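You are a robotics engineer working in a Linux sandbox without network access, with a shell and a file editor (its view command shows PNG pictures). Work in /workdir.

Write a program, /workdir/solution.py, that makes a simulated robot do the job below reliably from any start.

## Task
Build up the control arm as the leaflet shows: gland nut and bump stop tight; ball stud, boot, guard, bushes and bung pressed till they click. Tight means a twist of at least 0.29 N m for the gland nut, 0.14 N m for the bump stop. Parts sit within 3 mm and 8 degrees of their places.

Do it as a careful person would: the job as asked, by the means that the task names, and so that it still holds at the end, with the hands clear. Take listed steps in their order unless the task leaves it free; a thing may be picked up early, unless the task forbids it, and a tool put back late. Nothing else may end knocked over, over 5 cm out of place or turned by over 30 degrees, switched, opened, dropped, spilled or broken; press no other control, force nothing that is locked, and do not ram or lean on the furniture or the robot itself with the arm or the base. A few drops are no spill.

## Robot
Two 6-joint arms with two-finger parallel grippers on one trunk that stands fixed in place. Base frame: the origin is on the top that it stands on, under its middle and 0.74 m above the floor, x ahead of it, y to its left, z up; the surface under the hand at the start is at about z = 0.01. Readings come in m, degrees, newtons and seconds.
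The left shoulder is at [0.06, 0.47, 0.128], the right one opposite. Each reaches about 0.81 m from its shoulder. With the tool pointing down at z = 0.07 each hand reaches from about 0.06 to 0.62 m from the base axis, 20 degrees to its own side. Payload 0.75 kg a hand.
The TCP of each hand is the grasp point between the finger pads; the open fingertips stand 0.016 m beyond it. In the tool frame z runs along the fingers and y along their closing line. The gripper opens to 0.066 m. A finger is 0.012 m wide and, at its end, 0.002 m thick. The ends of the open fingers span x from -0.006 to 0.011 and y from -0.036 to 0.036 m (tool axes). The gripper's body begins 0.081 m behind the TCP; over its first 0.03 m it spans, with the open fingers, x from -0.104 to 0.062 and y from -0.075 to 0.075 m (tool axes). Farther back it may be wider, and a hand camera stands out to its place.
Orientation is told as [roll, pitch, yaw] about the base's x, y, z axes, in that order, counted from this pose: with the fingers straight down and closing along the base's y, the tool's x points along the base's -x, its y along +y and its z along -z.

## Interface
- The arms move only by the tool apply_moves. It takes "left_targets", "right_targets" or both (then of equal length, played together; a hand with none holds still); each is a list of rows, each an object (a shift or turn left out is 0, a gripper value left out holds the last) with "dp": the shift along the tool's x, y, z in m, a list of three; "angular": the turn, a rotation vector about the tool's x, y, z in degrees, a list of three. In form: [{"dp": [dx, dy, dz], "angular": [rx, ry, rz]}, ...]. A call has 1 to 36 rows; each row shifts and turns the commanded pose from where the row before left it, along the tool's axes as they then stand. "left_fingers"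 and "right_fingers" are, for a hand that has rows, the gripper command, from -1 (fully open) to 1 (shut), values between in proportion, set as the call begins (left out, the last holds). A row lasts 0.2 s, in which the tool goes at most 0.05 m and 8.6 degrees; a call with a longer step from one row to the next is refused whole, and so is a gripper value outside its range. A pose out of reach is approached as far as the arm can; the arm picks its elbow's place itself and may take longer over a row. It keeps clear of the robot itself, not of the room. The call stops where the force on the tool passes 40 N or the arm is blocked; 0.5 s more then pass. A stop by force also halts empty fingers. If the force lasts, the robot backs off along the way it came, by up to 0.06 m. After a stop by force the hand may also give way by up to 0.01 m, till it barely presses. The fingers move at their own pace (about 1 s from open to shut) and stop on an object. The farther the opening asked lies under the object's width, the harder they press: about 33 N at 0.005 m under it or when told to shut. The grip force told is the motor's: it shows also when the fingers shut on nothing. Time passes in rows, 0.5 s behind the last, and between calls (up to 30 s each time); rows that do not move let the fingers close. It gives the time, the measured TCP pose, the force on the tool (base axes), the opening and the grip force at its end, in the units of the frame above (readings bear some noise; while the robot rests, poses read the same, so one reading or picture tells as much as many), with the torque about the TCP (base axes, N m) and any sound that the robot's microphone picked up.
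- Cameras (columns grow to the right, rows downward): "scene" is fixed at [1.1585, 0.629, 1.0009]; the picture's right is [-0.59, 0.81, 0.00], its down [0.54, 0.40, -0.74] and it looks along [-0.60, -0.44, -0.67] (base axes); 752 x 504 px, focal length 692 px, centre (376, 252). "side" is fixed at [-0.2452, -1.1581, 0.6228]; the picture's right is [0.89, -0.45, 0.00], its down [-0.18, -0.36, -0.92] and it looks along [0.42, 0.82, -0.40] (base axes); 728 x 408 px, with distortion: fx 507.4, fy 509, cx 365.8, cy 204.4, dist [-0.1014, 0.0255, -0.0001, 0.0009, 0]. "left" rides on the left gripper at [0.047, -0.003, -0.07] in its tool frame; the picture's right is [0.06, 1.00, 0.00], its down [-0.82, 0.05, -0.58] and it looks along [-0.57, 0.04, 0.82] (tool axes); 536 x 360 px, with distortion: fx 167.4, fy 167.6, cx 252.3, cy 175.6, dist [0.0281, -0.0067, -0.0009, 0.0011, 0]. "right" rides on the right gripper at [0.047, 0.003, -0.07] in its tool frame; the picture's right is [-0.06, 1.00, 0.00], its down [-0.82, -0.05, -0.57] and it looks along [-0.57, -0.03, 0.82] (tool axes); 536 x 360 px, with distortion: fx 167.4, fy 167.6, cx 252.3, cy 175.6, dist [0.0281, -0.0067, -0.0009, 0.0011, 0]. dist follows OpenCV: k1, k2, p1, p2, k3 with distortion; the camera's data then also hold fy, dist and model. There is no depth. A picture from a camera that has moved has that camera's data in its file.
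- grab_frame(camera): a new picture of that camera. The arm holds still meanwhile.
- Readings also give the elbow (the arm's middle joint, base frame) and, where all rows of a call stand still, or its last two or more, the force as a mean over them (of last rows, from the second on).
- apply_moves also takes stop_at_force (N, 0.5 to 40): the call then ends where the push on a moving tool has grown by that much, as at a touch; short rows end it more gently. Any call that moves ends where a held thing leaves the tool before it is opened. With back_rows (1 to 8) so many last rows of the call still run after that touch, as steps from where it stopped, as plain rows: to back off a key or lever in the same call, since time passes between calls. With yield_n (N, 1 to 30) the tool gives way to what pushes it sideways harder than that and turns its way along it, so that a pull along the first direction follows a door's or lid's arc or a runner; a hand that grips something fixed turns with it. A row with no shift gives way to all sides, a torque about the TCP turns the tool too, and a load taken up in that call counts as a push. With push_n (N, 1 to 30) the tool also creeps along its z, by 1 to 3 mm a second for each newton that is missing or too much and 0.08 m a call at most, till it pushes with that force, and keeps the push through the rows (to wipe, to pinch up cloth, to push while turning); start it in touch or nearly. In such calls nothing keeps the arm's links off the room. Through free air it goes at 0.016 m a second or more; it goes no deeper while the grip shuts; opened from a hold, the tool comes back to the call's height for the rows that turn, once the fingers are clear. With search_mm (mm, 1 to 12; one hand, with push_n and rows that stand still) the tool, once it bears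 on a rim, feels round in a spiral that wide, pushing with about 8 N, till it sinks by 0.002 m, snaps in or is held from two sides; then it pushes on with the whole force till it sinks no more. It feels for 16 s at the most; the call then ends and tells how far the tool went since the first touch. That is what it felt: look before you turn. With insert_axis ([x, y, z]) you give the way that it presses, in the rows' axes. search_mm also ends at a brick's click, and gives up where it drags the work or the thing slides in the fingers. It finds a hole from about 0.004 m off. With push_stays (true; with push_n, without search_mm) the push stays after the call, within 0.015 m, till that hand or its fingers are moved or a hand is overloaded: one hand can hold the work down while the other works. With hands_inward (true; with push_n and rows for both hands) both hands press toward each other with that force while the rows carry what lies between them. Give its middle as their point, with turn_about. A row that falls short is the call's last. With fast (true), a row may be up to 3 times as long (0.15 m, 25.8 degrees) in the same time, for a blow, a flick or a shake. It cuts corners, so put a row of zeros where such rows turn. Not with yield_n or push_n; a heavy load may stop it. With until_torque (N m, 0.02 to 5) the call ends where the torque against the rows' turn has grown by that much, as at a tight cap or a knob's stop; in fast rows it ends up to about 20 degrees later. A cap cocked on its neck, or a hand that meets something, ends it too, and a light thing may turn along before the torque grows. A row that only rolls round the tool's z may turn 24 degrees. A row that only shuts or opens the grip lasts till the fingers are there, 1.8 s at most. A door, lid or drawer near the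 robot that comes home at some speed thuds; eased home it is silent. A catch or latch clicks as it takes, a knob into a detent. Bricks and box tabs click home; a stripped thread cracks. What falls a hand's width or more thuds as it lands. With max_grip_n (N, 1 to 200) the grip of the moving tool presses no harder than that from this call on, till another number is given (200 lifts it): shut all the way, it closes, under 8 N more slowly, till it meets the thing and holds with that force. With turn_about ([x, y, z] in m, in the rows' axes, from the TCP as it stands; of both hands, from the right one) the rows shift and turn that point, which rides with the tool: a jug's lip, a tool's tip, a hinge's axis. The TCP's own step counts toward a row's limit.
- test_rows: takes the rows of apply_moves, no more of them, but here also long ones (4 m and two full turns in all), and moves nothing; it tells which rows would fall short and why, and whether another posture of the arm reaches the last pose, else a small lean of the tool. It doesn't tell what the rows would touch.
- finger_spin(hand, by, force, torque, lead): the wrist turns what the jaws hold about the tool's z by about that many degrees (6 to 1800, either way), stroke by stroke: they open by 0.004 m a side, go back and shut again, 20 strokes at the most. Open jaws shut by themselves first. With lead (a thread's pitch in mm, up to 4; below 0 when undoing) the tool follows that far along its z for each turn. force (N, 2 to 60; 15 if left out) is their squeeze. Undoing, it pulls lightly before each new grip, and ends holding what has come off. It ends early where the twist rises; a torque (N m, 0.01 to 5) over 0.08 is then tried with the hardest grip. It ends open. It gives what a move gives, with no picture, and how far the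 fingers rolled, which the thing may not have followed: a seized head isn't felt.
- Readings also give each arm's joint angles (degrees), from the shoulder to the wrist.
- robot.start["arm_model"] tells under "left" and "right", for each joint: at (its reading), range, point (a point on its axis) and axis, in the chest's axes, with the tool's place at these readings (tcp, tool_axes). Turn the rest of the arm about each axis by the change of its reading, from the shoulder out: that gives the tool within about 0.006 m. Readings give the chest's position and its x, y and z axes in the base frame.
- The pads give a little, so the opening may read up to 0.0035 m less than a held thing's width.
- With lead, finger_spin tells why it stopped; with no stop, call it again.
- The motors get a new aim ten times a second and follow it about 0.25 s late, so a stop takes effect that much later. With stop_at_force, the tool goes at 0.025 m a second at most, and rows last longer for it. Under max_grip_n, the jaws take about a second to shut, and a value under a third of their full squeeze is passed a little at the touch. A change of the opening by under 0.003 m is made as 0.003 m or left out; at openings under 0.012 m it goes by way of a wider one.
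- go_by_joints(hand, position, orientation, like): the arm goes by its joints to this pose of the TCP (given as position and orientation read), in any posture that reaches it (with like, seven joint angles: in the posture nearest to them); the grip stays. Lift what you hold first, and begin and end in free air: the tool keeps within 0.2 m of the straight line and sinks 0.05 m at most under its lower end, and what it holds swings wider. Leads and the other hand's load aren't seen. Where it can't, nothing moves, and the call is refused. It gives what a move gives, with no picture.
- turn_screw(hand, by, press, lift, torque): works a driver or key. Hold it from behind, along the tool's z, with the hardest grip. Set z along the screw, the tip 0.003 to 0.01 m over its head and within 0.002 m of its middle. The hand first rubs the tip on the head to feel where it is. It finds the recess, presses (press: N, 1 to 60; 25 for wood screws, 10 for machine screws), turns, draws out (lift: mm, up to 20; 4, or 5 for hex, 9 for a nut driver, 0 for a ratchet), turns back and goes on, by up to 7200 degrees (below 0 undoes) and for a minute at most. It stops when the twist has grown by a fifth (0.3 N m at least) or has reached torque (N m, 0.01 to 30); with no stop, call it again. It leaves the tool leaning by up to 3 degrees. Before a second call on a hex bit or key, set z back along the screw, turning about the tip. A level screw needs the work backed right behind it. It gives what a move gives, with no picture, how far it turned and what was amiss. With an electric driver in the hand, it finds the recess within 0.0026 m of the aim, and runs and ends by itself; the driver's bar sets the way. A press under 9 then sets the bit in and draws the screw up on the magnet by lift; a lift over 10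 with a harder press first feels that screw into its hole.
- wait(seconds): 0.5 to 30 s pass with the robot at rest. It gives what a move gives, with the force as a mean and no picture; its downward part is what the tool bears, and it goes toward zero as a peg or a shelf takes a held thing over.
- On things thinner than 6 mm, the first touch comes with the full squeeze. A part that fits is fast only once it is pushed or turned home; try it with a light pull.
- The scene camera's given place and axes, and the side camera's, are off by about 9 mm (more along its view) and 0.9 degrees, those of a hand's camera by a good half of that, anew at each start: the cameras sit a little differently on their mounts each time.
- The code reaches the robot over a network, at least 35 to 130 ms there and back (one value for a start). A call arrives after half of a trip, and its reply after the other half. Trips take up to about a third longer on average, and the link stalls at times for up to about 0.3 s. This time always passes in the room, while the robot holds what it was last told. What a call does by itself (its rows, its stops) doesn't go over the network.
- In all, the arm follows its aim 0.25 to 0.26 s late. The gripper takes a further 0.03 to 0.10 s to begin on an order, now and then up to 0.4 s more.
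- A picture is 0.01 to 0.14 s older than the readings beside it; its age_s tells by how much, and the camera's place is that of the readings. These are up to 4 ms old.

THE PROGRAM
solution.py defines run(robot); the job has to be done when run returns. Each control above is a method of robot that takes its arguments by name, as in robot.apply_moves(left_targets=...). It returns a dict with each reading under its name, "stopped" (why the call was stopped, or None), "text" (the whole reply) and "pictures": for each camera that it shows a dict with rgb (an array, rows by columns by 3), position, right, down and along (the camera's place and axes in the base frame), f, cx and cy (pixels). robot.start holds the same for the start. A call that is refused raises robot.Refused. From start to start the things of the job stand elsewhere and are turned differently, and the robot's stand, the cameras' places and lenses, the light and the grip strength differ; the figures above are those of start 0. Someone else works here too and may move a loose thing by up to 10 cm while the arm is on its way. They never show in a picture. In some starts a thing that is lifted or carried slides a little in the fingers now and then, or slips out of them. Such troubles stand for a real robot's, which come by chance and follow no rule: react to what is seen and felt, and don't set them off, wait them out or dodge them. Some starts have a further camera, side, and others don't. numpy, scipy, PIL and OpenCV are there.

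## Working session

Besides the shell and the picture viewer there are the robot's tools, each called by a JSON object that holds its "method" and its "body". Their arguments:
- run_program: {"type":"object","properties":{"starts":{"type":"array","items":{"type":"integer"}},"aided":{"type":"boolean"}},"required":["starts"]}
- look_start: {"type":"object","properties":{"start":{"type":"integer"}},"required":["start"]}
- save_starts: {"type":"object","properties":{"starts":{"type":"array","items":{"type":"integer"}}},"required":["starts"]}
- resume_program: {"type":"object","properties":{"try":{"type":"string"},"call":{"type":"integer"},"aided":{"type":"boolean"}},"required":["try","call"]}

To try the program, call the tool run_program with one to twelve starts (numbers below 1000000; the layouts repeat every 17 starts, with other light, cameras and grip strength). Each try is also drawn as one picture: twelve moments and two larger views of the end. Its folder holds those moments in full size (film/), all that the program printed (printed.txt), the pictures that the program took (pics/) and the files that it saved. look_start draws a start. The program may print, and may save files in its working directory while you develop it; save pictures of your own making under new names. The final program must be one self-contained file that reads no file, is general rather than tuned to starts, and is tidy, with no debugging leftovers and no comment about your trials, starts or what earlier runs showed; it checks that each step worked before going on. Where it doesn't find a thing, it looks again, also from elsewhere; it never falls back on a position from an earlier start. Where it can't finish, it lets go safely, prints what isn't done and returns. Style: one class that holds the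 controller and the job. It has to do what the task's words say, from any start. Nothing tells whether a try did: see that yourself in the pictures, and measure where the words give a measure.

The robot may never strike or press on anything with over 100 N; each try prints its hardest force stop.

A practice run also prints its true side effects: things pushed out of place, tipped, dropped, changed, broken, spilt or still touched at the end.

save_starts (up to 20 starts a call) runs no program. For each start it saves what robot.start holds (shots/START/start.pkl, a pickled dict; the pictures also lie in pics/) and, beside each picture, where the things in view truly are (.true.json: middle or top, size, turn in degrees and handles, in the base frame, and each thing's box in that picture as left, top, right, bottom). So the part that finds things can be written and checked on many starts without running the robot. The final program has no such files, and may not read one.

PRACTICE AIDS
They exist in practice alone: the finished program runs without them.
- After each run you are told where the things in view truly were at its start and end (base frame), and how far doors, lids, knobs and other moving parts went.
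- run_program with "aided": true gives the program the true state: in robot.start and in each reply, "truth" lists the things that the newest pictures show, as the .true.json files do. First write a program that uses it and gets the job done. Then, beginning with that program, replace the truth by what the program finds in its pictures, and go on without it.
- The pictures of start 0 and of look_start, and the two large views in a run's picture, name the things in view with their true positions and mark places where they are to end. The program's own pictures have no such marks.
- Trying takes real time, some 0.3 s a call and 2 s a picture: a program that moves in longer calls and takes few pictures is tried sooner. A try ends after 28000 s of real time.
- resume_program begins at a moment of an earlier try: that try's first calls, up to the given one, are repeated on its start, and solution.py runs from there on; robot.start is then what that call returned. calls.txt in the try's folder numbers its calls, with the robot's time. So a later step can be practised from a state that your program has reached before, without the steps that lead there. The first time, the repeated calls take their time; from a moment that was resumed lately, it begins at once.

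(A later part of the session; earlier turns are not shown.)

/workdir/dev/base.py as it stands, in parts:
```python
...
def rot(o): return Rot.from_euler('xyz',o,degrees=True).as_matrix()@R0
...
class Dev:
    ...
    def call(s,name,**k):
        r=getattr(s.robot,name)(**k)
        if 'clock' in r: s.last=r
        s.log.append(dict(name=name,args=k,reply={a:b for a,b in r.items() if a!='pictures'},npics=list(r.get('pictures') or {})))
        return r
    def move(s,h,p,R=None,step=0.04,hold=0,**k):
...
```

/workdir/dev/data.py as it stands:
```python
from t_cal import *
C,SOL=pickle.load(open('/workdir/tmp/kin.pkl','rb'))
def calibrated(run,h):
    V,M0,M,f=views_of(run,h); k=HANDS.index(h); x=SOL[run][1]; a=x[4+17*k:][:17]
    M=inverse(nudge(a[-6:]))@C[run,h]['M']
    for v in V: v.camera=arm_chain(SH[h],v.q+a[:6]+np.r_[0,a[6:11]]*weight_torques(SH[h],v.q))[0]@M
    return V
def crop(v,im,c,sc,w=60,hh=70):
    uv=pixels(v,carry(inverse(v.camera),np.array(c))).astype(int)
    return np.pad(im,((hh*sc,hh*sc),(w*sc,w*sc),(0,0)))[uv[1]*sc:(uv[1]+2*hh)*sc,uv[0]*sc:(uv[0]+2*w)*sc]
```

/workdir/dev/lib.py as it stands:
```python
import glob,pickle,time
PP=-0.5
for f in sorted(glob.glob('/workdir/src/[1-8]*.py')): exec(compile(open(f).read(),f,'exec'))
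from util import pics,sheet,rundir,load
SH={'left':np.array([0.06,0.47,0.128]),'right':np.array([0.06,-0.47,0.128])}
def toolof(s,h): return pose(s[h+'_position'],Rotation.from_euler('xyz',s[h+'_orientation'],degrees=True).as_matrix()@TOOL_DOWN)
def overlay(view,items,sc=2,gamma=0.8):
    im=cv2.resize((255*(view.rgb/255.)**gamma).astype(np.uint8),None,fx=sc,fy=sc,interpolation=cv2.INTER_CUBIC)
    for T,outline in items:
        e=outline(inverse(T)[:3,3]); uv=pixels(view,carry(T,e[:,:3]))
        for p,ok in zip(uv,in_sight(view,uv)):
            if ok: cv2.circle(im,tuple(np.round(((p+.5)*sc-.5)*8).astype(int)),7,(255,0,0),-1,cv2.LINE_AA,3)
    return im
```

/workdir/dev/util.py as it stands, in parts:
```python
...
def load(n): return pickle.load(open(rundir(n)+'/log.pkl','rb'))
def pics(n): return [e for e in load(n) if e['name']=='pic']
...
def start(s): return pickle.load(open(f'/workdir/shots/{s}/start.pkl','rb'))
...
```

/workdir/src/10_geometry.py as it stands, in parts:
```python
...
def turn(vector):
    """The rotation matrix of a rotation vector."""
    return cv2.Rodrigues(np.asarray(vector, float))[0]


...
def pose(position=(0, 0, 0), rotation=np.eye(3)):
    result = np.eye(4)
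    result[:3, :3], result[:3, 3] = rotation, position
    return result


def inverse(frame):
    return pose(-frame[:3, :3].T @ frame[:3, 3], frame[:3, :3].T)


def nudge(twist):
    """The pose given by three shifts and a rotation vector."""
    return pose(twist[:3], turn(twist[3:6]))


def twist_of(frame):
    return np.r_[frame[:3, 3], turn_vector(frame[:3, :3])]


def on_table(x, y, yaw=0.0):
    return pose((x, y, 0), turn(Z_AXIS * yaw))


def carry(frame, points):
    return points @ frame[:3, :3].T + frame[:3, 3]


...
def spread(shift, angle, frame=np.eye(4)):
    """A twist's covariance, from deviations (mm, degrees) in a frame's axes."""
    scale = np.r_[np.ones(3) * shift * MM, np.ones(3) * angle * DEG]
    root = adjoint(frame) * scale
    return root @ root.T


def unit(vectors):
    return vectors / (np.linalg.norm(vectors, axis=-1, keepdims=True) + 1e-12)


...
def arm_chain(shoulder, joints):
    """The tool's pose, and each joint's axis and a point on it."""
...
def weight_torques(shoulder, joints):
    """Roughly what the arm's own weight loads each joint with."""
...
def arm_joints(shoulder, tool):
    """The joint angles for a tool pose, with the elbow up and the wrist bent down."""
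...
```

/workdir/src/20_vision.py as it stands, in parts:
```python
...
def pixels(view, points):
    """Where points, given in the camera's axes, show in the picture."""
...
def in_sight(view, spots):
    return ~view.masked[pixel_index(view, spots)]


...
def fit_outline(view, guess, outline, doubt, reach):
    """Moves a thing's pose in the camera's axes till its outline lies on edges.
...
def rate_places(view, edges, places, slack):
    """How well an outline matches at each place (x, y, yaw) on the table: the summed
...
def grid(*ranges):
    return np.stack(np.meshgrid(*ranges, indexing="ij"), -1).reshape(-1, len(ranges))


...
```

```bash
cd /workdir/dev && cat > t_obs.py <<'EOF'
# bearings of parts with known true places, for checking the arm model
from data import *
out={}
for run in SOL:
  for h in HANDS:
    obs=[]; P=[e for e in pics(run) if e['cam']==h]
    for i,v in enumerate(calibrated(run,h)):
        qr=np.delete(P[i]['state'][h+'_joint angles'],2)*MIRROR[h]*DEG
        if qr[4]<10*DEG: continue
        for t in v.truth:
            if t['name'] not in('bearing ring','gland nut','joint boot','stud guard','large arm bush','small arm bush','bump stop','drain bung') or t['tilt']: continue
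            G=inverse(v.camera)@on_table(*t['centre'][:2])
            if G[2,3]<0.05 or np.linalg.norm(G[:3,3])>0.45 or not in_sight(v,pixels(v,G[:3,3])): continue
            o=partial(turned_outline,KINDS[t['name']])
            pl=grid(np.arange(-7,8)*0.003+t['centre'][0],np.arange(-7,8)*0.003+t['centre'][1],[0])
            m,s=rate_places(v,o(inverse(G)[:3,3]),pl,1)
            G=inverse(v.camera)@on_table(*pl[m.argmax()])
            f=fit_outline(v,G,o,spread([4,4,3],[.3,.3,.01]),3)
            if f.support>0.7 and f.seen>0.9:
                c=np.array([*t['centre'][:2],KINDS[t['name']].height*0.6])
                obs.append(dict(q=v.q,c=c,p=carry(f.pose,c*Z_AXIS),name=t['name'],i=i,force=v.force))
        v.slopes={}
    out[run,h]=obs; print(run,h,len(obs))
pickle.dump(out,open('../tmp/obs.pkl','wb'))
EOF
time python3 t_obs.py | tr '\n' ' '
cat > t_kin2.py <<'EOF'
from lib import *
import sys
from util import start
C,SOL=pickle.load(open('/workdir/tmp/kin.pkl','rb')); O=pickle.load(open('../tmp/obs.pkl','rb'))
names=dict(dq=np.array([2,1,1,4,3,3])*DEG,sag=np.array([.15,.15,1.5,1.5,1.5])*DEG,base=np.r_[[10*MM]*3],tilt=np.r_[[0.5*DEG]*2],tcp=np.r_[[10*MM]*3],trot=np.r_[[2*DEG]*2],gain=np.r_[[0.01]*6])
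def solve(run,h,use,truth=True):
    c=C[run,h]; PR=np.concatenate([names[k] for k in use]); cut=np.cumsum([len(names[k]) for k in use])[:-1]
    qs={r['i']:r['q'] for r in c['rec']+O[run,h]}; gs={i:weight_torques(SH[h],q) for i,q in qs.items()}
    def tool(a,q,g):
        T=arm_chain(np.zeros(3),q+a['dq']+np.r_[0,a['sag']]*g+a['gain']*(q-[0,0,2,0,1,0]))[0]
        return pose(SH[h]+a['base'],turn(np.r_[a['tilt'],0]))@T@pose(a['tcp'],turn(np.r_[a['trot'],0]))
    def par(x):
        a={k:0*v for k,v in names.items()}; a.update(zip(use,np.split(x[10:],cut))); return a
    def res(x,raw=False):
        a=par(x); F=on_table(*(SOL[run][0]+x[:3])); M=inverse(nudge(x[4:10]))@c['M']; out=[]; r1=[]; r2=[]
        TT={i:tool(a,qs[i],gs[i]) for i in qs}
        for r in c['rec']:
            T=r['T'].copy(); T[:3,3]*=1+x[3]
            e=twist_of(inverse(TT[r['i']])@F@inverse(T)@inverse(M)); out.append(r['W']@e); r1.append(e)
        CC={i:inverse(TT[i]@M) for i in TT}
        p=np.array([carry(CC[o['i']],o['c']) for o in O[run,h]]); d=np.linalg.norm(p,axis=1)[:,None]
        r2=(unit(np.array([o['p'] for o in O[run,h]]))-unit(p))*d
        if truth: out.append((r2/(0.4*MM+0.002*d)).ravel())
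        out+=[x[10:]/PR,c['WM']@x[4:10]]
        return (np.array(r1),r2) if raw else np.concatenate(out)
    x=np.zeros(10+len(PR))
    for it in range(3):
        r0=res(x); J=np.stack([(res(x+e)-r0)/1e-6 for e in np.eye(len(x))*1e-6],1); w=np.ones(len(r0))
        for _ in range(6):
            d=-np.linalg.solve((J.T*w)@J,J.T@(w*r0)); w=1/(1+((r0+J@d)/3)**2)
        x+=d
    return x,par(x),res(x,True),(9*np.log1p((res(x)/3)**2)).sum(),tool
if __name__=='__main__':
  for use in(['dq','sag'],['dq','sag','base'],['dq','sag','tcp'],['dq','sag','base','tcp'],['dq','sag','base','tilt'],['dq','sag','base','gain'],['dq','sag','base','trot']):
    R=[solve(run,h,use) for run in list(SOL)[1:8] for h in HANDS]
    print(use,round(sum(r[3] for r in R)),[round(r[3]) for r in R],(np.median(abs(np.vstack([r[2][0] for r in R])),0)*1.5*[1e3,1e3,1e3,57,57,57]).round(2),np.median(np.linalg.norm(np.vstack([r[2][1] for r in R]),axis=1)).round(4),flush=True)
EOF
time python3 t_kin2.py
```

```text
(4, 0) left 12 (4, 0) right 27 (4, 17) left 11 (4, 17) right 26 (5, 1) left 17 (5, 1) right 17 (5, 2) left 27 (5, 2) right 17 (5, 4) left 19 (5, 4) right 16 (5, 5) left 10 (5, 5) right 17 (5, 6) left 12 (5, 6) right 16 (5, 8) left 15 (5, 8) right 17 (5, 9) left 12 (5, 9) right 10 (5, 10) left 21 (5, 10) right 19 (5, 11) left 14 (5, 11) right 12 (5, 12) left 7 (5, 12) right 18 (5, 14) left 17 (5, 14) right 15 (5, 16) left 16 (5, 16) right 14 ['dq', 'sag'] 1009 [240, 77, 51, 56, 38, 22, 92, 117, 46, 30, 49, 65, 62, 64] [0.79 0.75 0.98 0.29 0.33 0.11] 0.0008
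['dq', 'sag', 'base'] 424 [27, 68, 25, 51, 20, 18, 24, 34, 23, 20, 32, 30, 21, 32] [0.57 0.59 0.77 0.23 0.25 0.08] 0.0005
['dq', 'sag', 'tcp'] 878 [213, 75, 46, 53, 26, 21, 70, 93, 33, 26, 46, 63, 61, 55] [0.79 0.66 1.03 0.22 0.29 0.1 ] 0.0008
['dq', 'sag', 'base', 'tcp'] 378 [23, 64, 24, 49, 17, 18, 17, 28, 13, 17, 30, 27, 20, 32] [0.56 0.54 0.78 0.19 0.24 0.08] 0.0005
['dq', 'sag', 'base', 'tilt'] 324 [14, 55, 23, 34, 15, 15, 21, 19, 21, 15, 21, 28, 20, 22] [0.39 0.47 0.61 0.15 0.14 0.08] 0.0004
['dq', 'sag', 'base', 'gain'] 378 [25, 67, 19, 45, 19, 17, 22, 32, 22, 18, 27, 26, 14, 27] [0.54 0.59 0.69 0.21 0.21 0.08] 0.0005
['dq', 'sag', 'base', 'trot'] 413 [25, 67, 25, 49, 19, 18, 23, 34, 22, 20, 32, 29, 21, 30] [0.56 0.59 0.77 0.24 0.24 0.08] 0.0005
real	0m57.821s
user	0m56.777s
sys	0m1.140s

real	0m29.315s
user	0m29.428s
sys	0m0.076s
```

```bash
cd /workdir/dev && cat > t_kin3.py <<'EOF'
from t_kin2 import *
for run in SOL:
  for h in HANDS:
    x,a,r,c,tool=solve(run,h,['dq','sag','base','tilt'])
    print(run,h[0],(SOL[run][0]+x[:3]).round(3),'s',x[3].round(4),'dq',(a['dq']/DEG).round(1),'sag',(a['sag']/DEG).round(2)[[0,1,3]],'b',(a['base']*1e3).round(),(a['tilt']/DEG).round(1),round(c))
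EOF
python3 t_kin3.py; python3 -c "
from util import *
for s in (0,1,2): 
    d=start(s); print(d['chest position'],d['chest axes'],d['arm_model']['left']['joints'][0] if 'joints' in d['arm_model']['left'] else d['arm_model']['left'])
"
```

```text
(4, 0) l [ 0.372 -0.105 -0.   ] s -0.0019 dq [ 0.4 -0.1 -0.4 -1.4 -2.4  0.7] sag [-0.01 -0.06 -0.66] b [-12.   1.  -1.] [0.  0.4] 26
(4, 0) r [ 0.372 -0.105  0.   ] s -0.005 dq [-0.3 -0.  -0.4  1.1  0.5  1.6] sag [-0.    0.    0.02] b [ 1.  0. -0.] [0.  0.2] 56
(4, 17) l [ 0.372 -0.106 -0.001] s -0.001 dq [ 0.3 -0.3 -0.5 -1.4 -2.3  0.7] sag [-0.01 -0.05 -0.4 ] b [-12.   2.  -1.] [0.2 0.5] 14
(4, 17) r [ 0.372 -0.105  0.001] s -0.0045 dq [-0.3  0.  -0.5  1.1  0.5  1.3] sag [-0.01  0.04 -0.  ] b [ 1. -1. -0.] [0.1 0.2] 55
(5, 1) l [ 0.373 -0.006 -0.001] s -0.0022 dq [ 1.8 -0.1  0.6 -5.7 -1.2  2.5] sag [-0.04 -0.   -0.16] b [-2.  4.  2.] [-0.1  0.1] 23
(5, 1) r [ 0.372 -0.006 -0.001] s -0.0044 dq [-0.1  0.5  0.7  0.1 -0.9 -3.8] sag [-0.02 -0.05 -0.21] b [-1. -0.  1.] [-0.1 -0.6] 34
(5, 2) l [ 0.322  0.045 -0.001] s -0.0028 dq [ 0.8 -0.2 -0.1 -2.7  0.4 -2. ] sag [-0.   -0.05 -0.36] b [ 0.  2. -1.] [-0.1  0.3] 15
(5, 2) r [ 0.322  0.045 -0.001] s -0.0045 dq [ 0.1 -0.2  0.1 -0.1 -0.9 -1.2] sag [-0.02  0.03 -0.25] b [-1.  0. -0.] [0.  0.2] 15
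(5, 4) l [ 0.373 -0.005 -0.003] s -0.0031 dq [-0.9 -0.4 -0.1  2.9  2.2  3. ] sag [-0.01  0.03 -0.28] b [ 8. -2. -1.] [0.4 0.2] 21
(5, 4) r [ 0.372 -0.006  0.001] s -0.0064 dq [ 0.9  0.6 -0.4 -2.8  3.   2.3] sag [-0.02 -0.02  0.04] b [ 8.  1. -1.] [-0.3 -0.4] 19
(5, 5) l [ 0.323  0.045 -0.001] s -0.0018 dq [ 0.8 -0.2  0.5 -2.6  0.7 -0.7] sag [-0.01  0.01 -0.34] b [6. 2. 0.] [-0.2 -0.1] 21
(5, 5) r [0.322 0.044 0.003] s -0.0042 dq [ 0.9  0.3  0.  -2.7  0.3  1.9] sag [-0.01 -0.01  0.22] b [ 2.  0. -0.] [-0.2 -0.2] 15
(5, 6) l [ 0.273 -0.106 -0.001] s -0.0003 dq [ 0.7 -0.2 -0.3 -2.   2.3 -0.6] sag [-0.   -0.04  0.25] b [ 7.  2. -3.] [-0.5  0.4] 21
(5, 6) r [ 0.273 -0.105 -0.001] s -0.0045 dq [ 0.  -0.   0.2 -0.2 -1.7 -1.4] sag [0.   0.01 0.02] b [-6. -0.  1.] [-0.1 -0.1] 28
(5, 8) l [ 0.372 -0.106 -0.003] s -0.0009 dq [ 0.3  0.3 -0.2 -1.7  2.2  3.6] sag [-0.01  0.03 -0.34] b [ 8.  3. -0.] [-0.  -0.2] 20
(5, 8) r [ 0.372 -0.105  0.   ] s -0.0042 dq [ 1.3  0.4  0.1 -3.6  0.1 -0.4] sag [-0.02 -0.01 -0.72] b [ 1.  3. -0.] [-0.3 -0.3] 22
(5, 9) l [ 0.373  0.095 -0.001] s -0.0031 dq [-0.9 -0.2 -0.5  3.1 -1.  -1.7] sag [ 0.01 -0.04  0.16] b [-7. -4. -2.] [0.2 0.4] 16
(5, 9) r [ 0.372  0.096 -0.002] s -0.0025 dq [-0.1  0.1  0.2 -0.4  0.8  3.1] sag [0.   0.   0.01] b [3. 2. 2.] [ 0.3 -0. ] 22
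(5, 10) l [ 0.273 -0.056  0.   ] s -0.0008 dq [ 1.  -0.1 -0.1 -2.8  1.3 -0.4] sag [ 0.   -0.05 -0.3 ] b [ 3.  2. -2.] [-0.3  0.1] 14
(5, 10) r [ 0.272 -0.055 -0.   ] s -0.0035 dq [ 1.   0.2 -0.6 -2.6  4.5  2.2] sag [-0.02  0.02  0.07] b [12. -0.  0.] [-0.3  0.1] 28
(5, 11) l [ 0.273 -0.106  0.002] s 0.0015 dq [ 0.1  0.  -0.1  0.4 -1.5  0.5] sag [ 0.    0.01 -0.13] b [-6. -1.  1.] [-0.2 -0. ] 31
(5, 11) r [ 0.272 -0.105  0.001] s -0.0031 dq [ 1.   0.  -0.1 -3.1 -1.2  1.3] sag [-0.    0.02  0.14] b [-3.  2.  1.] [0.1 0.1] 34
(5, 12) l [ 0.373 -0.106  0.002] s 0.0003 dq [-0.8  0.3 -0.1  2.5  0.7 -1.8] sag [-0.    0.01  0.19] b [ 2. -2. -0.] [-0.  -0.3] 13
(5, 12) r [ 0.373 -0.105  0.001] s -0.0027 dq [ 0.1  0.9 -0.2  0.1  1.1  4.5] sag [-0.03  0.02 -0.04] b [ 4. -1.  1.] [ 0.  -0.4] 26
(5, 14) l [ 0.323 -0.055 -0.001] s -0.0011 dq [-0.8  0.1  0.   2.5  0.2  2. ] sag [-0.02 -0.02  0.19] b [ 0. -1. -0.] [0. 0.] 13
(5, 14) r [ 0.322 -0.056 -0.001] s -0.0028 dq [ 1.8  0.2  0.1 -6.  -1.4 -0.6] sag [-0.01 -0.   -0.11] b [-4.  4. -1.] [-0.1 -0.3] 13
(5, 16) l [ 0.372 -0.106  0.   ] s 0.0008 dq [-0.3 -0.3 -0.1  0.7  1.5 -2.4] sag [ 0.01 -0.02 -0.1 ] b [ 4. -1. -1.] [-0.1  0.2] 12
(5, 16) r [ 0.373 -0.105 -0.001] s -0.0027 dq [ 1.2 -0.  -0.4 -3.4  1.3 -4.7] sag [ 0.01 -0.02 -0.15] b [ 3.  2. -1.] [0.  0.4] 13
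[-0.0003, -0.0001, 0.1279] [[1.0, 0.0, 0.0], [0.0, 1.0, 0.0], [0.0, 0.0, 1.0]] {'at': [60.85, 20.56, 0.0, 52.05, 0.02, 108.25, 60.53], 'range': [[-175.0, 175.0], [-104.0, 70.0], [0.0, 0.0], [2.0, 178.0], [-175.0, 175.0], [-105.0, 126.0], [-175.0, 175.0]], 'point': [[0.06, 0.47, -0.048], [0.06, 0.47, 0.0], [0.06, 0.47, 0.0], [0.1385, 0.3293, 0.26], [0.2315, 0.1626, 0.3198], [0.2779, 0.0793, 0.3497], [0.2771, 0.0806, 0.2449]], 'axis': [[0.0, 0.0, -1.0], [0.8733, 0.4871, 0.0], [0.0, 0.0, 0.0], [0.8733, 0.4871, 0.0], [-0.4649, 0.8334, -0.2989], [0.8734, 0.487, -0.0004], [0.0077, -0.013, 0.9999]], 'slides': [False, False, False, False, False, False, False], 'tcp': [0.2765, 0.0818, 0.1499], 'tool_axes': [[-1.0, 0.0048, 0.0069], [0.0049, 0.9999, 0.0129], [-0.0069, 0.013, -0.9999]]}
[-0.0001, -0.0002, 0.1281] [[1.0, -0.0002, 0.0], [0.0002, 1.0, 0.0], [0.0, 0.0, 1.0]] {'at': [51.25, 14.18, 0.0, 63.55, 0.08, 103.18, 50.96], 'range': [[-175.0, 175.0], [-104.0, 70.0], [0.0, 0.0], [2.0, 178.0], [-175.0, 175.0], [-105.0, 126.0], [-175.0, 175.0]], 'point': [[0.06, 0.47, -0.048], [0.06, 0.47, 0.0], [0.06, 0.47, 0.0], [0.1421, 0.3677, 0.2763], [0.2645, 0.2152, 0.3188], [0.3256, 0.139, 0.3401], [0.3245, 0.1402, 0.2353]], 'axis': [[0.0, 0.0, -1.0], [0.7799, 0.6259, 0.0], [0.0, 0.0, 0.0], [0.7799, 0.6259, 0.0], [-0.6116, 0.7621, -0.2125], [0.7801, 0.6257, -0.0013], [0.011, -0.0116, 0.9999]], 'slides': [False, False, False, False, False, False, False], 'tcp': [0.3235, 0.1413, 0.1403], 'tool_axes': [[-0.9999, 0.0045, 0.0102], [0.0046, 0.9999, 0.0115], [-0.0102, 0.0116, -0.9999]]}
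[0.0002, -0.0001, 0.1278] [[1.0, -0.0002, 0.0], [0.0002, 1.0, 0.0], [0.0, 0.0, 1.0]] {'at': [32.42, 4.23, 0.0, 82.79, 0.02, 93.82, 32.17], 'range': [[-175.0, 175.0], [-104.0, 70.0], [0.0, 0.0], [2.0, 178.0], [-175.0, 175.0], [-105.0, 126.0], [-175.0, 175.0]], 'point': [[0.06, 0.47, -0.048], [0.06, 0.47, 0.0], [0.06, 0.47, 0.0], [0.1288, 0.4263, 0.2948], [0.2974, 0.3192, 0.3052], [0.3817, 0.2657, 0.3104], [0.3804, 0.2665, 0.2057]], 'axis': [[0.0, 0.0, -1.0], [0.5361, 0.8441, 0.0], [0.0, 0.0, 0.0], [0.5361, 0.8441, 0.0], [-0.843, 0.5354, -0.052], [0.5361, 0.8441, -0.0003], [0.0125, -0.0076, 0.9999]], 'slides': [False, False, False, False, False, False, False], 'tcp': [0.3793, 0.2672, 0.1107], 'tool_axes': [[-0.9999, 0.0035, 0.0118], [0.0036, 1.0, 0.0076], [-0.0117, 0.0076, -0.9999]]}
```

```bash
cd /workdir/dev && cat > t_kin3.py <<'EOF'
from t_kin2 import *
S={(run,h):solve(run,h,['dq','sag','base','tilt']) for run in SOL for h in HANDS}
for z in (0.05,0.2,0.35):
 for dy in(-0.3,-0.15,0,0.15,0.3,0.45):
  row=[]
  for dx in(0.15,0.25,0.35,0.45,0.52):
    E=[]
    for (run,h),(x,a,r,c,tool) in S.items():
        T=pose(np.r_[SH[h][:2]+[dx,dy*(-1 if h=='left' else 1)],z],TOOL_DOWN); q=arm_joints(SH[h],T)
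        E.append(tool(a,q,weight_torques(SH[h],q))[:3,3]-arm_chain(SH[h],q)[0][:3,3])
    row.append(str((np.sqrt(np.mean(np.square(E),0))*1e3).round(1)))
  print(z,dy,*row)
A=np.array([np.r_[a['dq']/DEG,a['sag']/DEG,a['base']*1e3,a['tilt']/DEG] for x,a,r,c,t in S.values()])
print(A.mean(0).round(2),A.std(0).round(2))
print(np.array([x[4:10]*[1e3,1e3,1e3,57,57,57] for x,a,r,c,t in S.values()]).reshape(-1,2,6).mean(0).round(2))
EOF
python3 t_kin3.py
```

```text
0.05 -0.3 [3.9 5.  1.7] [2.8 4.3 1.7] [2.  3.7 1.7] [1.6 3.3 1.9] [1.6 3.4 2. ]
0.05 -0.15 [3.2 4.  1.2] [1.8 2.9 1.1] [1.3 2.2 1.1] [1.  1.8 1.3] [1.  1.8 1.5]
0.05 0 [1.  3.8 0.9] [1.  2.1 0.7] [1.  1.2 0.8] [0.8 0.8 0.9] [0.8 0.9 1.1]
0.05 0.15 [3.8 4.7 0.8] [2.2 3.5 0.7] [1.5 2.7 0.7] [1.1 2.1 0.8] [1. 2. 1.]
0.05 0.3 [4.3 5.5 1.4] [3.  4.7 1.2] [2.1 4.  1.1] [1.5 3.4 1.1] [1.5 3.2 1.2]
0.05 0.45 [4.4 5.8 2.1] [3.4 5.3 1.9] [2.6 4.8 1.7] [2.2 4.3 1.6] [2.  4.  1.5]
0.2 -0.3 [4.8 4.7 1.9] [3.4 4.  1.8] [2.3 3.5 1.8] [1.7 3.6 1.9] [1.6 3.4 1.8]
0.2 -0.15 [4.5 4.2 1.4] [2.7 3.3 1.3] [1.7 2.4 1.2] [1.2 1.8 1.3] [1.3 2.4 1.5]
0.2 0 [0.9 5.  1.2] [0.8 3.6 0.9] [0.8 2.2 0.8] [0.8 1.  0.9] [1.  1.1 1.1]
0.2 0.15 [4.8 5.  1.1] [2.8 4.  0.9] [1.8 2.9 0.7] [1.2 2.1 0.8] [1.3 2.3 1. ]
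0.2 0.3 [5.1 5.3 1.5] [3.5 4.6 1.2] [2.3 3.9 1.1] [1.6 3.6 1.1] [1.5 3.3 1.1]
0.2 0.45 [4.5 5.6 2.2] [3.3 5.2 1.9] [2.5 4.8 1.7] [2.1 4.4 1.5] [1.9 4.1 1.4]
0.35 -0.3 [4.5 4.8 1.8] [3.  4.2 1.7] [1.9 4.3 1.6] [1.7 3.8 1.6] [1.6 3.5 1.6]
0.35 -0.15 [4.2 3.9 1.3] [2.6 3.  1.2] [1.7 2.2 1.2] [1.4 2.9 1.3] [1.4 2.7 1.3]
0.35 0 [1.2 3.8 1. ] [1.1 2.7 0.8] [1.1 1.3 0.8] [1.5 2.2 1. ] [1.4 2.2 1. ]
0.35 0.15 [4.1 4.6 1. ] [2.5 3.5 0.8] [1.5 2.6 0.6] [1.5 2.8 0.9] [1.5 2.6 0.9]
0.35 0.3 [4.4 5.3 1.4] [2.8 4.6 1.2] [1.8 4.3 1.1] [1.6 3.8 1. ] [1.6 3.5 1. ]
0.35 0.45 [3.8 5.9 2. ] [3.  5.5 1.7] [2.4 4.9 1.5] [2.  4.5 1.3] [1.9 4.2 1.2]
[ 0.36  0.06 -0.1  -1.09  0.33  0.34 -0.01 -0.01 -0.09 -0.12  0.    0.6   0.65 -0.28 -0.05  0.04] [0.76 0.3  0.33 2.38 1.63 2.21 0.01 0.03 0.21 0.25 0.02 5.75 1.88 1.17 0.19 0.28]
[[ 0.   -0.03 -0.01 -0.02 -0.04 -0.01]
 [-0.06 -0.04  0.04 -0.    0.01 -0.01]]
```

```bash
cd /workdir/dev && cat > t_fric.py <<'EOF'
from lib import *
for run in [(4,0),(4,17),(5,1),(5,2),(5,4),(5,5),(5,6)]:
  L=load(run)
  for h in HANDS:
    prev=None; rows=[]
    for e in L:
        if e['name']!='apply_moves' or 'cmd' not in e or e['cmd'][0]!=h: continue
        if 'out of reach' in e['reply']['text']: break
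        T=pose(e['cmd'][1],e['cmd'][2]); qc=arm_joints(SH[h],T); qm=arm_joints(SH[h],toolof(e['reply'],h))
        if prev is not None and qc[4]>0.3 and abs(T-prev).max()>1e-6:
            tw=twist_of(inverse(T)@prev); v=qc-arm_joints(SH[h],T@nudge(tw*0.15))
            rows.append((qc-qm,v,weight_torques(SH[h],qc)))
        prev=T
    E,V,G=(np.array(x) for x in zip(*rows)); s=''
    for j in range(6):
        ok=abs(V[:,j])>0.5*DEG
        A=np.c_[np.sign(V[ok,j]),G[ok,j]]
        c=np.linalg.lstsq(A,E[ok,j]/DEG,rcond=1e-2)[0]; s+=f' | {c[0]:.2f} {c[1]:+.2f} ({np.std(A@c-E[ok,j]/DEG):.2f})'
    print(run,h[0],len(E),s)
    if run==(5,1):
        for e,v,g in zip(E,V,G): print('      ',(e/DEG).round(2),(v/DEG).round(1),g.round(1)[[1,2,4]])
EOF
python3 t_fric.py 2>/dev/null
```

```text
(4, 0) l 39  | -0.08 +0.00 (0.25) | 0.59 -0.05 (0.34) | 0.40 +0.01 (0.37) | 0.44 +0.69 (0.39) | 0.31 -0.38 (0.34) | 0.26 -0.00 (0.32)
(4, 0) r 56  | 0.19 +0.00 (0.30) | 0.56 -0.05 (0.43) | 0.47 +0.02 (0.36) | 0.44 +0.81 (0.38) | 0.34 +0.10 (0.34) | 0.37 +0.00 (0.37)
(4, 17) l 39  | 0.05 +0.00 (0.17) | 0.59 -0.06 (0.37) | 0.40 +0.02 (0.57) | 0.32 -0.12 (0.31) | 0.29 -0.46 (0.44) | 0.25 -0.00 (0.23)
(4, 17) r 56  | 0.36 +0.00 (0.54) | 0.54 -0.07 (0.39) | 0.45 +0.08 (0.46) | 0.35 +0.98 (0.42) | 0.28 -0.90 (0.36) | 0.40 +0.00 (0.52)
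(5, 1) l 11  | 0.03 +0.00 (0.33) | 0.52 -0.01 (0.17) | 0.56 -0.03 (0.24) | 0.60 +1.50 (0.21) | 0.20 +0.45 (0.08) | 0.15 +0.00 (0.39)
       [-0.98  0.26 -0.71  0.96  0.24 -0.77] [-5.1  0.8 -0.8  0.  -0.  -5.1] [3.6 3.9 0. ]
       [-0.62  0.41 -0.26  0.47  0.23 -0.5 ] [-3.3  3.  -3.5  0.   0.5 -3.3] [5.3 4.  0.1]
       [-0.1   0.24 -0.33  0.12  0.25 -0.07] [-1.8  6.  -9.8  0.   3.8 -1.8] [8.  3.9 0.1]
       [-0.17 -1.15  0.55 -0.18 -0.1  -0.09] [ -0.8  -0.3   1.6   0.   -1.3 -14.3] [7.8 3.9 0.1]
       [0.   0.34 0.3  0.09 0.06 0.4 ] [ 2.1  0.7  0.3  0.  -1.   8.9] [8.  4.  0.1]
       [-0.05 -0.59  0.33  0.29 -0.06 -0.37] [ -6.1  -1.5   2.8   5.8  -0.3 -12.7] [5.3 3.9 0.2]
       [ 0.37  0.64 -0.99 -0.72  0.36  0.01] [ 0.2  4.7 -7.7 -1.7  4.7 -4.4] [ 8.1  3.8 -0. ]
       [-0.36  0.7  -0.85  0.56  0.24 -0.42] [ 8.7  3.  -3.9 -4.8  9.5 26.8] [5.3 3.9 0.1]
       [-0.42  0.64 -0.93  1.2   0.39 -0.86] [  1.6   2.2  -4.5   4.7   4.1 -14.1] [5.3 4.2 0.3]
       [-0.02  0.23  0.45  0.91  0.25 -0.15] [1.6 1.8 2.  0.4 3.7 1.6] [ 5.5  3.4 -0.3]
       [-0.79 -0.61 -0.25  0.81  0.06 -0.87] [ 1.8 -3.   0.5 -0.4 -2.7  1.8] [3.6 4.  0.1]
(5, 1) r 11  | -0.06 +0.00 (0.33) | 0.60 -0.04 (0.27) | 0.63 -0.00 (0.46) | 0.61 +1.57 (0.37) | 0.18 +0.17 (0.26) | 0.15 +0.00 (0.30)
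       [ 0.66  0.52 -0.86 -0.86  0.11  0.75] [ 5.1  0.8 -0.8  0.  -0.   5.1] [3.6 3.9 0. ]
       [ 0.24  0.44 -0.71 -0.44  0.36  0.42] [ 3.3  3.  -3.5  0.   0.5  3.3] [5.3 4.  0.1]
       [ 0.08 -0.23  0.55 -0.08 -0.38  0.36] [ 1.8  6.  -9.8  0.   3.8  1.8] [8.  3.9 0.1]
       [ 0.19 -1.22  0.84  0.09 -0.37  0.3 ] [ 0.8 -0.3  1.6  0.  -1.3 14.3] [7.8 3.9 0.1]
       [-0.13 -0.11  0.47  0.   -0.16 -0.23] [-2.1  0.7  0.3  0.  -1.  -8.9] [8.  4.  0.1]
       [ 0.02 -0.84  0.45  0.07 -0.1   0.03] [ 6.1 -1.5  2.8 -5.8 -0.3 12.7] [5.3 3.9 0.2]
       [-0.39  0.62 -0.73  0.7   0.04  0.04] [-0.2  4.7 -7.7  1.7  4.7  4.4] [ 8.1  3.8 -0. ]
       [ 0.15  0.72 -0.8  -0.35  0.04  0.12] [ -8.7   3.   -3.9   4.8   9.5 -26.8] [5.3 3.9 0.1]
       [ 0.53  0.65 -1.21 -1.38  0.61  0.71] [-1.6  2.2 -4.5 -4.7  4.1 14.1] [5.3 4.2 0.3]
       [ 0.17  0.31  0.61 -0.9   0.32  0.44] [-1.6  1.8  2.  -0.4  3.7 -1.6] [ 5.5  3.4 -0.3]
       [ 1.08 -0.58 -0.17 -1.01 -0.08  0.65] [-1.8 -3.   0.5  0.4 -2.7 -1.8] [3.6 4.  0.1]
(5, 2) l 11  | -0.06 +0.00 (0.21) | 0.63 -0.04 (0.12) | 0.58 +0.01 (0.18) | 0.44 +1.49 (0.22) | 0.23 -0.17 (0.15) | 0.10 +0.00 (0.22)
(5, 2) r 11  | -0.04 +0.00 (0.40) | 0.66 +0.01 (0.19) | 0.73 -0.06 (0.12) | 0.52 +1.45 (0.31) | 0.36 +0.31 (0.10) | 0.19 +0.00 (0.42)
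(5, 4) l 11  | -0.11 +0.00 (0.46) | 0.80 -0.01 (0.37) | 0.94 -0.07 (0.74) | 0.65 +0.77 (0.30) | 0.49 -0.11 (0.47) | 0.25 +0.00 (0.48)
(5, 4) r 11  | -0.15 +0.00 (0.16) | 0.64 -0.03 (0.35) | 0.63 -0.03 (0.51) | 0.51 +1.52 (0.20) | 0.29 +0.31 (0.25) | 0.09 +0.00 (0.21)
(5, 5) l 11  | 0.09 +0.00 (0.23) | 0.50 -0.00 (0.16) | 0.43 -0.08 (0.27) | 0.58 +1.09 (0.23) | 0.28 -0.19 (0.22) | 0.11 +0.00 (0.25)
(5, 5) r 11  | -0.12 +0.00 (0.37) | 0.60 -0.01 (0.17) | 0.51 -0.03 (0.18) | 0.61 +1.80 (0.44) | 0.24 +0.35 (0.17) | 0.23 +0.00 (0.47)
(5, 6) l 11  | -0.18 +0.00 (0.33) | 0.67 +0.04 (0.44) | 0.76 -0.13 (0.58) | 0.57 +1.46 (0.37) | 0.34 +0.08 (0.26) | 0.05 +0.00 (0.42)
(5, 6) r 11  | -0.10 +0.00 (0.18) | 0.43 -0.04 (0.23) | 0.48 +0.02 (0.37) | 0.61 +1.63 (0.25) | 0.30 -0.90 (0.13) | 0.00 +0.00 (0.31)
```

```bash
cd /workdir/dev && cat > e4.py <<'EOF'
def exp(d):
    h='left'; p=np.array([0.3,0.05,0.13]); R=rot([0,0,-40])
    d.move('right',[0.3,-0.45,0.22],rot([0,0,0]))
    d.move(h,p,R)
    u=p-SH[h]; u[2]=0; u/=np.linalg.norm(u); t=np.cross([0,0,1],u); z=np.array([0,0,1.])
    for a,n,st in((-z,4,2),(z,12,2),(-z,12,2),(u,7,1.5),(-u,7,1.5),(t,7,1.5),(-t,7,1.5)):
        for i in range(n):
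            p=p+a*st*0.001; d.move(h,p,R)
        d.call('wait',seconds=2)
    for dz,st in((0.04,0.04),(-0.04,0.04),(0.04,0.01),(-0.04,0.01),(0.04,0.004),(-0.04,0.004)):
        p=p+z*dz; d.move(h,p,R,step=st)
EOF
cat base.py e4.py > ../solution.py
```

```text
(no output)
```

{"method": "run_program", "body": {"starts": [4], "aided": true}}

```text
start 4: the program ran to its end; ended at 74 s after 71 calls; force stops 0; side effects: none; picture: runs/006_start4/film.png
truly, at the start (base frame, m): ball cup middle [0.22, -0.101, 0.009], turned 178.0 degrees; bearing ring middle [0.362, 0.35, 0.005], turned 15.0 degrees; bush sleeve middle [0.381, -0.348, 0.024], turned 20.0 degrees; bush sleeve middle [0.466, -0.379, 0.024], turned -103.0 degrees; ball stud middle [0.517, 0.194, 0.047], turned -86.0 degrees; gland nut middle [0.457, 0.464, 0.009], turned -125.0 degrees; joint boot middle [0.372, 0.441, 0.012], turned -179.0 degrees; stud guard middle [0.579, 0.309, 0.033], turned 170.0 degrees; small arm bush middle [0.172, -0.263, 0.022], turned 96.0 degrees; large arm bush middle [0.525, -0.07, 0.022], turned -175.0 degrees; bump stop middle [0.406, -0.27, 0.02], turned 86.0 degrees; drain bung middle [0.37, -0.535, 0.01], turned 103.0 degrees; leaflet middle [0.69, 0.029, 0.133], turned -84.0 degrees
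truly, at the end (base frame, m): ball cup middle [0.22, -0.101, 0.009], turned 178.0 degrees; bearing ring middle [0.362, 0.35, 0.005], turned 15.0 degrees; bush sleeve middle [0.381, -0.348, 0.024], turned 20.0 degrees; bush sleeve middle [0.466, -0.379, 0.024], turned -103.0 degrees; ball stud middle [0.517, 0.194, 0.047], turned -86.0 degrees; gland nut middle [0.457, 0.464, 0.009], turned -125.0 degrees; joint boot middle [0.372, 0.441, 0.012], turned -179.0 degrees; stud guard middle [0.579, 0.309, 0.033], turned 170.0 degrees; small arm bush middle [0.172, -0.263, 0.022], turned 96.0 degrees; large arm bush middle [0.525, -0.07, 0.022], turned -175.0 degrees; bump stop middle [0.406, -0.27, 0.02], turned 86.0 degrees; drain bung middle [0.37, -0.535, 0.01], turned 103.0 degrees; leaflet middle [0.69, 0.029, 0.133], turned -84.0 degrees
```

```bash
cd /workdir/dev && cat > t_fric.py <<'EOF'
from lib import *
h='left'
for e in load(6):
    if 'cmd' in e:
        if e['cmd'][0]!=h: continue
        T=pose(e['cmd'][1],e['cmd'][2])
    M=toolof(e['reply'],h); qc=arm_joints(SH[h],T); qm=arm_joints(SH[h],M)
    print(e['name'][0],((T[:3,3]-[.3,.05,.13])*1e3).round(1),((M[:3,3]-T[:3,3])*1e3).round(1),((qc-qm)/DEG).round(2),e['reply']['left_ft_force'])
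EOF
python3 t_fric.py
```

```text
a [0. 0. 0.] [ 1.3 -1.7  8.6] [ 0.04  0.12  1.46 -0.18 -1.11  0.46] [-0.5, -0.8, 1.9]
a [ 0.  0. -2.] [ 1.2 -1.6  8. ] [ 0.    0.17  1.26 -0.08 -0.93  0.31] [0.7, -0.2, 1.5]
a [ 0.  0. -4.] [ 1.1 -1.6  7.9] [ 0.01  0.19  1.21 -0.08 -0.9   0.32] [0.4, -0.8, 2.6]
a [ 0.  0. -6.] [ 1.  -1.6  8.1] [ 0.03  0.22  1.21 -0.08 -0.92  0.34] [0.3, -0.4, 1.0]
a [ 0.  0. -8.] [ 1.  -1.7  6.9] [ 0.05  0.24  0.93 -0.12 -0.58  0.36] [-0.1, -0.5, 1.7]
w [ 0.  0. -8.] [ 1.  -1.6  5.9] [ 0.06  0.14  0.92 -0.18 -0.58  0.39] [-0.3, 0.8, 2.2]
a [ 0.  0. -6.] [ 0.9 -1.4  3.6] [ 0.05  0.04  0.63 -0.14 -0.3   0.37] [0.0, -1.1, 1.0]
a [ 0.  0. -4.] [ 0.8 -1.3  1.4] [ 0.05 -0.    0.27 -0.14  0.1   0.37] [0.0, -0.1, 0.5]
a [ 0.  0. -2.] [-0.1  0.2 -0.5] [ 0.06 -0.09  0.05 -0.15 -0.12  0.38] [-1.9, 3.2, -1.2]
a [0. 0. 0.] [-0.6  1.2 -2.2] [ 0.05 -0.14 -0.2  -0.14 -0.14  0.37] [-1.3, 3.0, -1.0]
a [0. 0. 2.] [-0.2  0.4 -1. ] [ 0.03 -0.2   0.12 -0.08 -0.28  0.34] [-2.2, 2.8, -0.7]
a [0. 0. 4.] [-0.5  0.8 -1.7] [ 0.06 -0.2   0.   -0.14 -0.28  0.38] [-2.1, 2.3, -1.5]
a [0. 0. 6.] [-0.4  0.8 -2.9] [ 0.05 -0.24 -0.16 -0.14 -0.07  0.37] [-0.9, 2.5, -1.6]
a [0. 0. 8.] [-0.7  1.2 -4.7] [ 0.07 -0.35 -0.34 -0.16 -0.01  0.39] [-1.2, 1.3, -1.2]
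a [ 0.  0. 10.] [-0.8  1.2 -4.8] [ 0.06 -0.41 -0.26 -0.13 -0.12  0.38] [-0.9, 1.9, -1.5]
a [ 0.  0. 12.] [-0.8  1.7 -5.5] [ 0.04 -0.33 -0.53 -0.13  0.06  0.35] [-1.3, 1.6, -1.3]
a [ 0.  0. 14.] [-1.1  2.  -7. ] [ 0.06 -0.44 -0.64 -0.15  0.06  0.37] [-0.3, -0.3, -1.0]
a [ 0.  0. 16.] [-1.   1.4 -5.9] [ 0.1  -0.46 -0.4  -0.19 -0.07  0.41] [0.2, 0.1, -2.4]
w [ 0.  0. 16.] [-1.   1.3 -4.9] [ 0.08 -0.35 -0.37 -0.13 -0.07  0.39] [-0.2, 0.7, -1.0]
a [ 0.  0. 14.] [-0.3  0.6 -2.7] [ 0.04 -0.35  0.05 -0.11 -0.27  0.35] [1.3, -2.1, 0.7]
a [ 0.  0. 12.] [ 0.3 -0.2 -1.1] [ 0.05 -0.39  0.42 -0.18 -0.42  0.37] [2.2, -3.2, 1.6]
a [ 0.  0. 10.] [ 0.   0.2 -0.6] [ 0.06 -0.27  0.32 -0.18 -0.44  0.28] [1.6, -4.4, 0.5]
a [0. 0. 8.] [ 0.3 -0.5  0.6] [ 0.06 -0.24  0.5  -0.15 -0.43  0.28] [1.5, -2.1, 1.3]
a [0. 0. 6.] [ 0.1  0.  -0.2] [ 0.05 -0.14  0.19 -0.15 -0.21  0.27] [1.3, -3.6, 1.6]
a [0. 0. 4.] [ 0.  -0.1  1. ] [ 0.07 -0.12  0.38 -0.15 -0.43  0.29] [1.3, -2.0, 1.6]
a [0. 0. 2.] [0.  0.1 1.3] [ 0.06 -0.07  0.36 -0.15 -0.46  0.28] [1.2, -2.1, 0.7]
a [0. 0. 0.] [0.1 0.1 1.4] [ 0.06 -0.    0.28 -0.19 -0.34  0.29] [1.0, -1.5, 0.8]
a [ 0.  0. -2.] [ 0.7 -0.6  3. ] [ 0.03  0.02  0.55 -0.17 -0.42  0.25] [0.3, -1.7, 1.4]
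a [ 0.  0. -4.] [ 0.5 -0.6  3.6] [ 0.07  0.13  0.48 -0.2  -0.37  0.29] [0.1, -1.3, 1.6]
a [ 0.  0. -6.] [ 0.4 -0.1  3.2] [ 0.03  0.15  0.37 -0.17 -0.37  0.26] [0.7, -1.4, 1.5]
a [ 0.  0. -8.] [ 0.8 -0.6  4.9] [ 0.01  0.24  0.55 -0.14 -0.42  0.23] [0.4, -0.3, 2.1]
w [ 0.  0. -8.] [ 0.6 -0.6  4.2] [ 0.02  0.17  0.53 -0.11 -0.42  0.23] [0.2, -0.4, 2.2]
a [ 0.7 -1.3 -8. ] [-0.1  0.7  4.1] [ 0.02  0.49 -0.   -0.11 -0.2   0.23] [-1.0, 1.8, 0.7]
a [ 1.5 -2.6 -8. ] [-0.6  1.5  1.7] [ 0.03  0.44 -0.39 -0.13  0.01  0.25] [-1.3, 4.9, -0.9]
a [ 2.2 -3.9 -8. ] [-0.8  1.9  2.4] [ 0.04  0.63 -0.58 -0.17  0.09  0.27] [-2.4, 4.5, -0.8]
a [ 3.  -5.2 -8. ] [-0.5  1.5  2.4] [ 0.03  0.52 -0.4  -0.17  0.03  0.25] [-2.3, 4.1, -1.4]
a [ 3.7 -6.5 -8. ] [-0.5  1.6  1.6] [ 0.01  0.45 -0.44 -0.13  0.04  0.23] [-2.5, 4.9, -1.2]
a [ 4.5 -7.8 -8. ] [-0.6  1.8  1.4] [ 0.    0.49 -0.54 -0.13  0.11  0.22] [-2.4, 4.6, 0.0]
a [ 5.2 -9.1 -8. ] [-0.4  1.6  2.1] [ 0.    0.46 -0.36 -0.13 -0.04  0.22] [-3.2, 4.6, -1.5]
w [ 5.2 -9.1 -8. ] [-0.1  1.1  2.1] [ 0.01  0.4  -0.26 -0.17  0.01  0.24] [-1.0, 3.9, -0.2]
a [ 4.5 -7.8 -8. ] [ 0.6 -0.3  2.1] [ 0.02  0.06  0.31 -0.17 -0.22  0.24] [0.8, -0.7, 1.4]
a [ 3.7 -6.5 -8. ] [ 0.8 -0.4  0.2] [ 0.01 -0.28  0.49 -0.15 -0.38  0.23] [1.2, -1.8, 0.6]
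a [ 3.  -5.2 -8. ] [ 0.7 -0.7 -2.1] [ 0.02 -0.64  0.65 -0.14 -0.49  0.24] [2.9, -3.0, 0.7]
a [ 2.2 -3.9 -8. ] [ 0.6 -0.5 -4.2] [ 0.02 -0.89  0.65 -0.13 -0.56  0.24] [2.5, -5.0, 0.7]
a [ 1.5 -2.6 -8. ] [ 0.7 -0.8 -6.2] [ 0.02 -1.26  0.88 -0.12 -0.73  0.24] [3.1, -4.9, 0.1]
a [ 0.7 -1.3 -8. ] [ 0.7 -0.6 -7.9] [ 0.02 -1.28  0.57 -0.12 -0.4   0.23] [3.4, -5.0, 1.0]
a [ 0.  0. -8.] [ 0.9 -1.2 -7.4] [ 0.03 -1.4   0.85 -0.12 -0.57  0.24] [2.7, -5.7, 0.0]
w [ 0.  0. -8.] [ 0.6 -0.4 -7.4] [ 0.01 -1.22  0.56 -0.12 -0.45  0.23] [3.3, -5.2, 0.1]
a [ 1.3  0.7 -8. ] [-0.5 -1.  -7.4] [ 0.16 -1.22  0.56 -0.12 -0.45  0.38] [3.1, -5.3, 0.3]
a [ 2.6  1.5 -8. ] [-0.6 -0.9 -7.8] [ 0.17 -1.19  0.44 -0.12 -0.36  0.38] [3.1, -6.4, 0.0]
a [ 3.9  2.2 -8. ] [-0.8 -0.7 -8. ] [ 0.18 -1.15  0.33 -0.13 -0.29  0.39] [2.7, -4.6, 0.0]
a [ 5.2  3.  -8. ] [-1.2 -0.9 -7.6] [ 0.23 -1.12  0.36 -0.13 -0.35  0.45] [2.7, -5.7, -0.6]
a [ 6.5  3.7 -8. ] [-1.4 -0.5 -7.9] [ 0.23 -1.04  0.17 -0.13 -0.24  0.45] [2.5, -5.9, 0.4]
a [ 7.8  4.5 -8. ] [-1.1  0.2 -8.2] [ 0.14 -1.02  0.07 -0.1  -0.26  0.35] [2.8, -5.9, 0.1]
a [ 9.1  5.2 -8. ] [-1.2 -0.  -8.1] [ 0.17 -1.04  0.14 -0.11 -0.3   0.38] [0.7, -2.9, -0.4]
w [ 9.1  5.2 -8. ] [-1.1  0.1 -7.7] [ 0.17 -0.95  0.07 -0.14 -0.22  0.38] [2.2, -3.6, -0.6]
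a [ 7.8  4.5 -8. ] [ 0.5  0.9 -7.3] [-0.05 -0.96  0.15 -0.14 -0.3   0.17] [2.4, -3.4, -0.8]
a [ 6.5  3.7 -8. ] [ 1.5  1.6 -7.2] [-0.18 -0.88  0.04 -0.18 -0.18 -0.05] [2.2, -2.2, -0.3]
a [ 5.2  3.  -8. ] [ 0.2  0.7 -7. ] [ 0.01 -0.88  0.09 -0.17 -0.22  0.03] [3.2, -3.7, -0.5]
a [ 3.9  2.2 -8. ] [ 1.1  1.3 -6.9] [-0.12 -0.88  0.1  -0.17 -0.24  0.01] [1.1, -2.6, -0.1]
a [ 2.6  1.5 -8. ] [ 1.2  1.  -7. ] [-0.11 -0.94  0.18 -0.17 -0.26  0.01] [0.8, -1.8, -1.3]
a [ 1.3  0.7 -8. ] [ 1.   1.2 -6.8] [-0.09 -0.81  0.01 -0.2  -0.12  0.04] [0.8, -1.5, -0.8]
a [ 0.  0. -8.] [ 1.3  1.1 -6.5] [-0.12 -0.84  0.12 -0.19 -0.2   0.01] [1.3, -1.6, 0.4]
w [ 0.  0. -8.] [ 1.2  1.  -6.1] [-0.14 -0.81  0.15 -0.1  -0.22 -0.03] [1.9, -2.5, -0.5]
a [ 0.  0. 32.] [  1.2   1.2 -11.7] [-0.12 -1.26 -0.2  -0.17 -0.09 -0.02] [1.3, -0.5, -2.5]
a [ 0.  0. -8.] [ 1.   0.6 -0.9] [-0.08 -0.38  0.44 -0.14 -0.54  0.04] [2.2, -4.0, 1.4]
a [ 0.  0. 32.] [  0.4   1.6 -11.6] [-0.06 -1.09 -0.46 -0.17 -0.    0.04] [-0.1, -0.6, -1.5]
a [ 0.  0. -8.] [ 0.9  0.6 -0.7] [-0.05 -0.29  0.34 -0.18 -0.43  0.07] [2.1, -3.6, 1.5]
a [ 0.  0. 32.] [  0.7   0.7 -10.7] [-0.04 -1.04 -0.37 -0.18  0.17  0.06] [0.0, 1.3, -1.9]
a [ 0.  0. -8.] [ 1.2 -0.9  1.7] [-0.03 -0.26  0.75 -0.09 -0.53  0.08] [0.8, -1.7, 1.8]
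```

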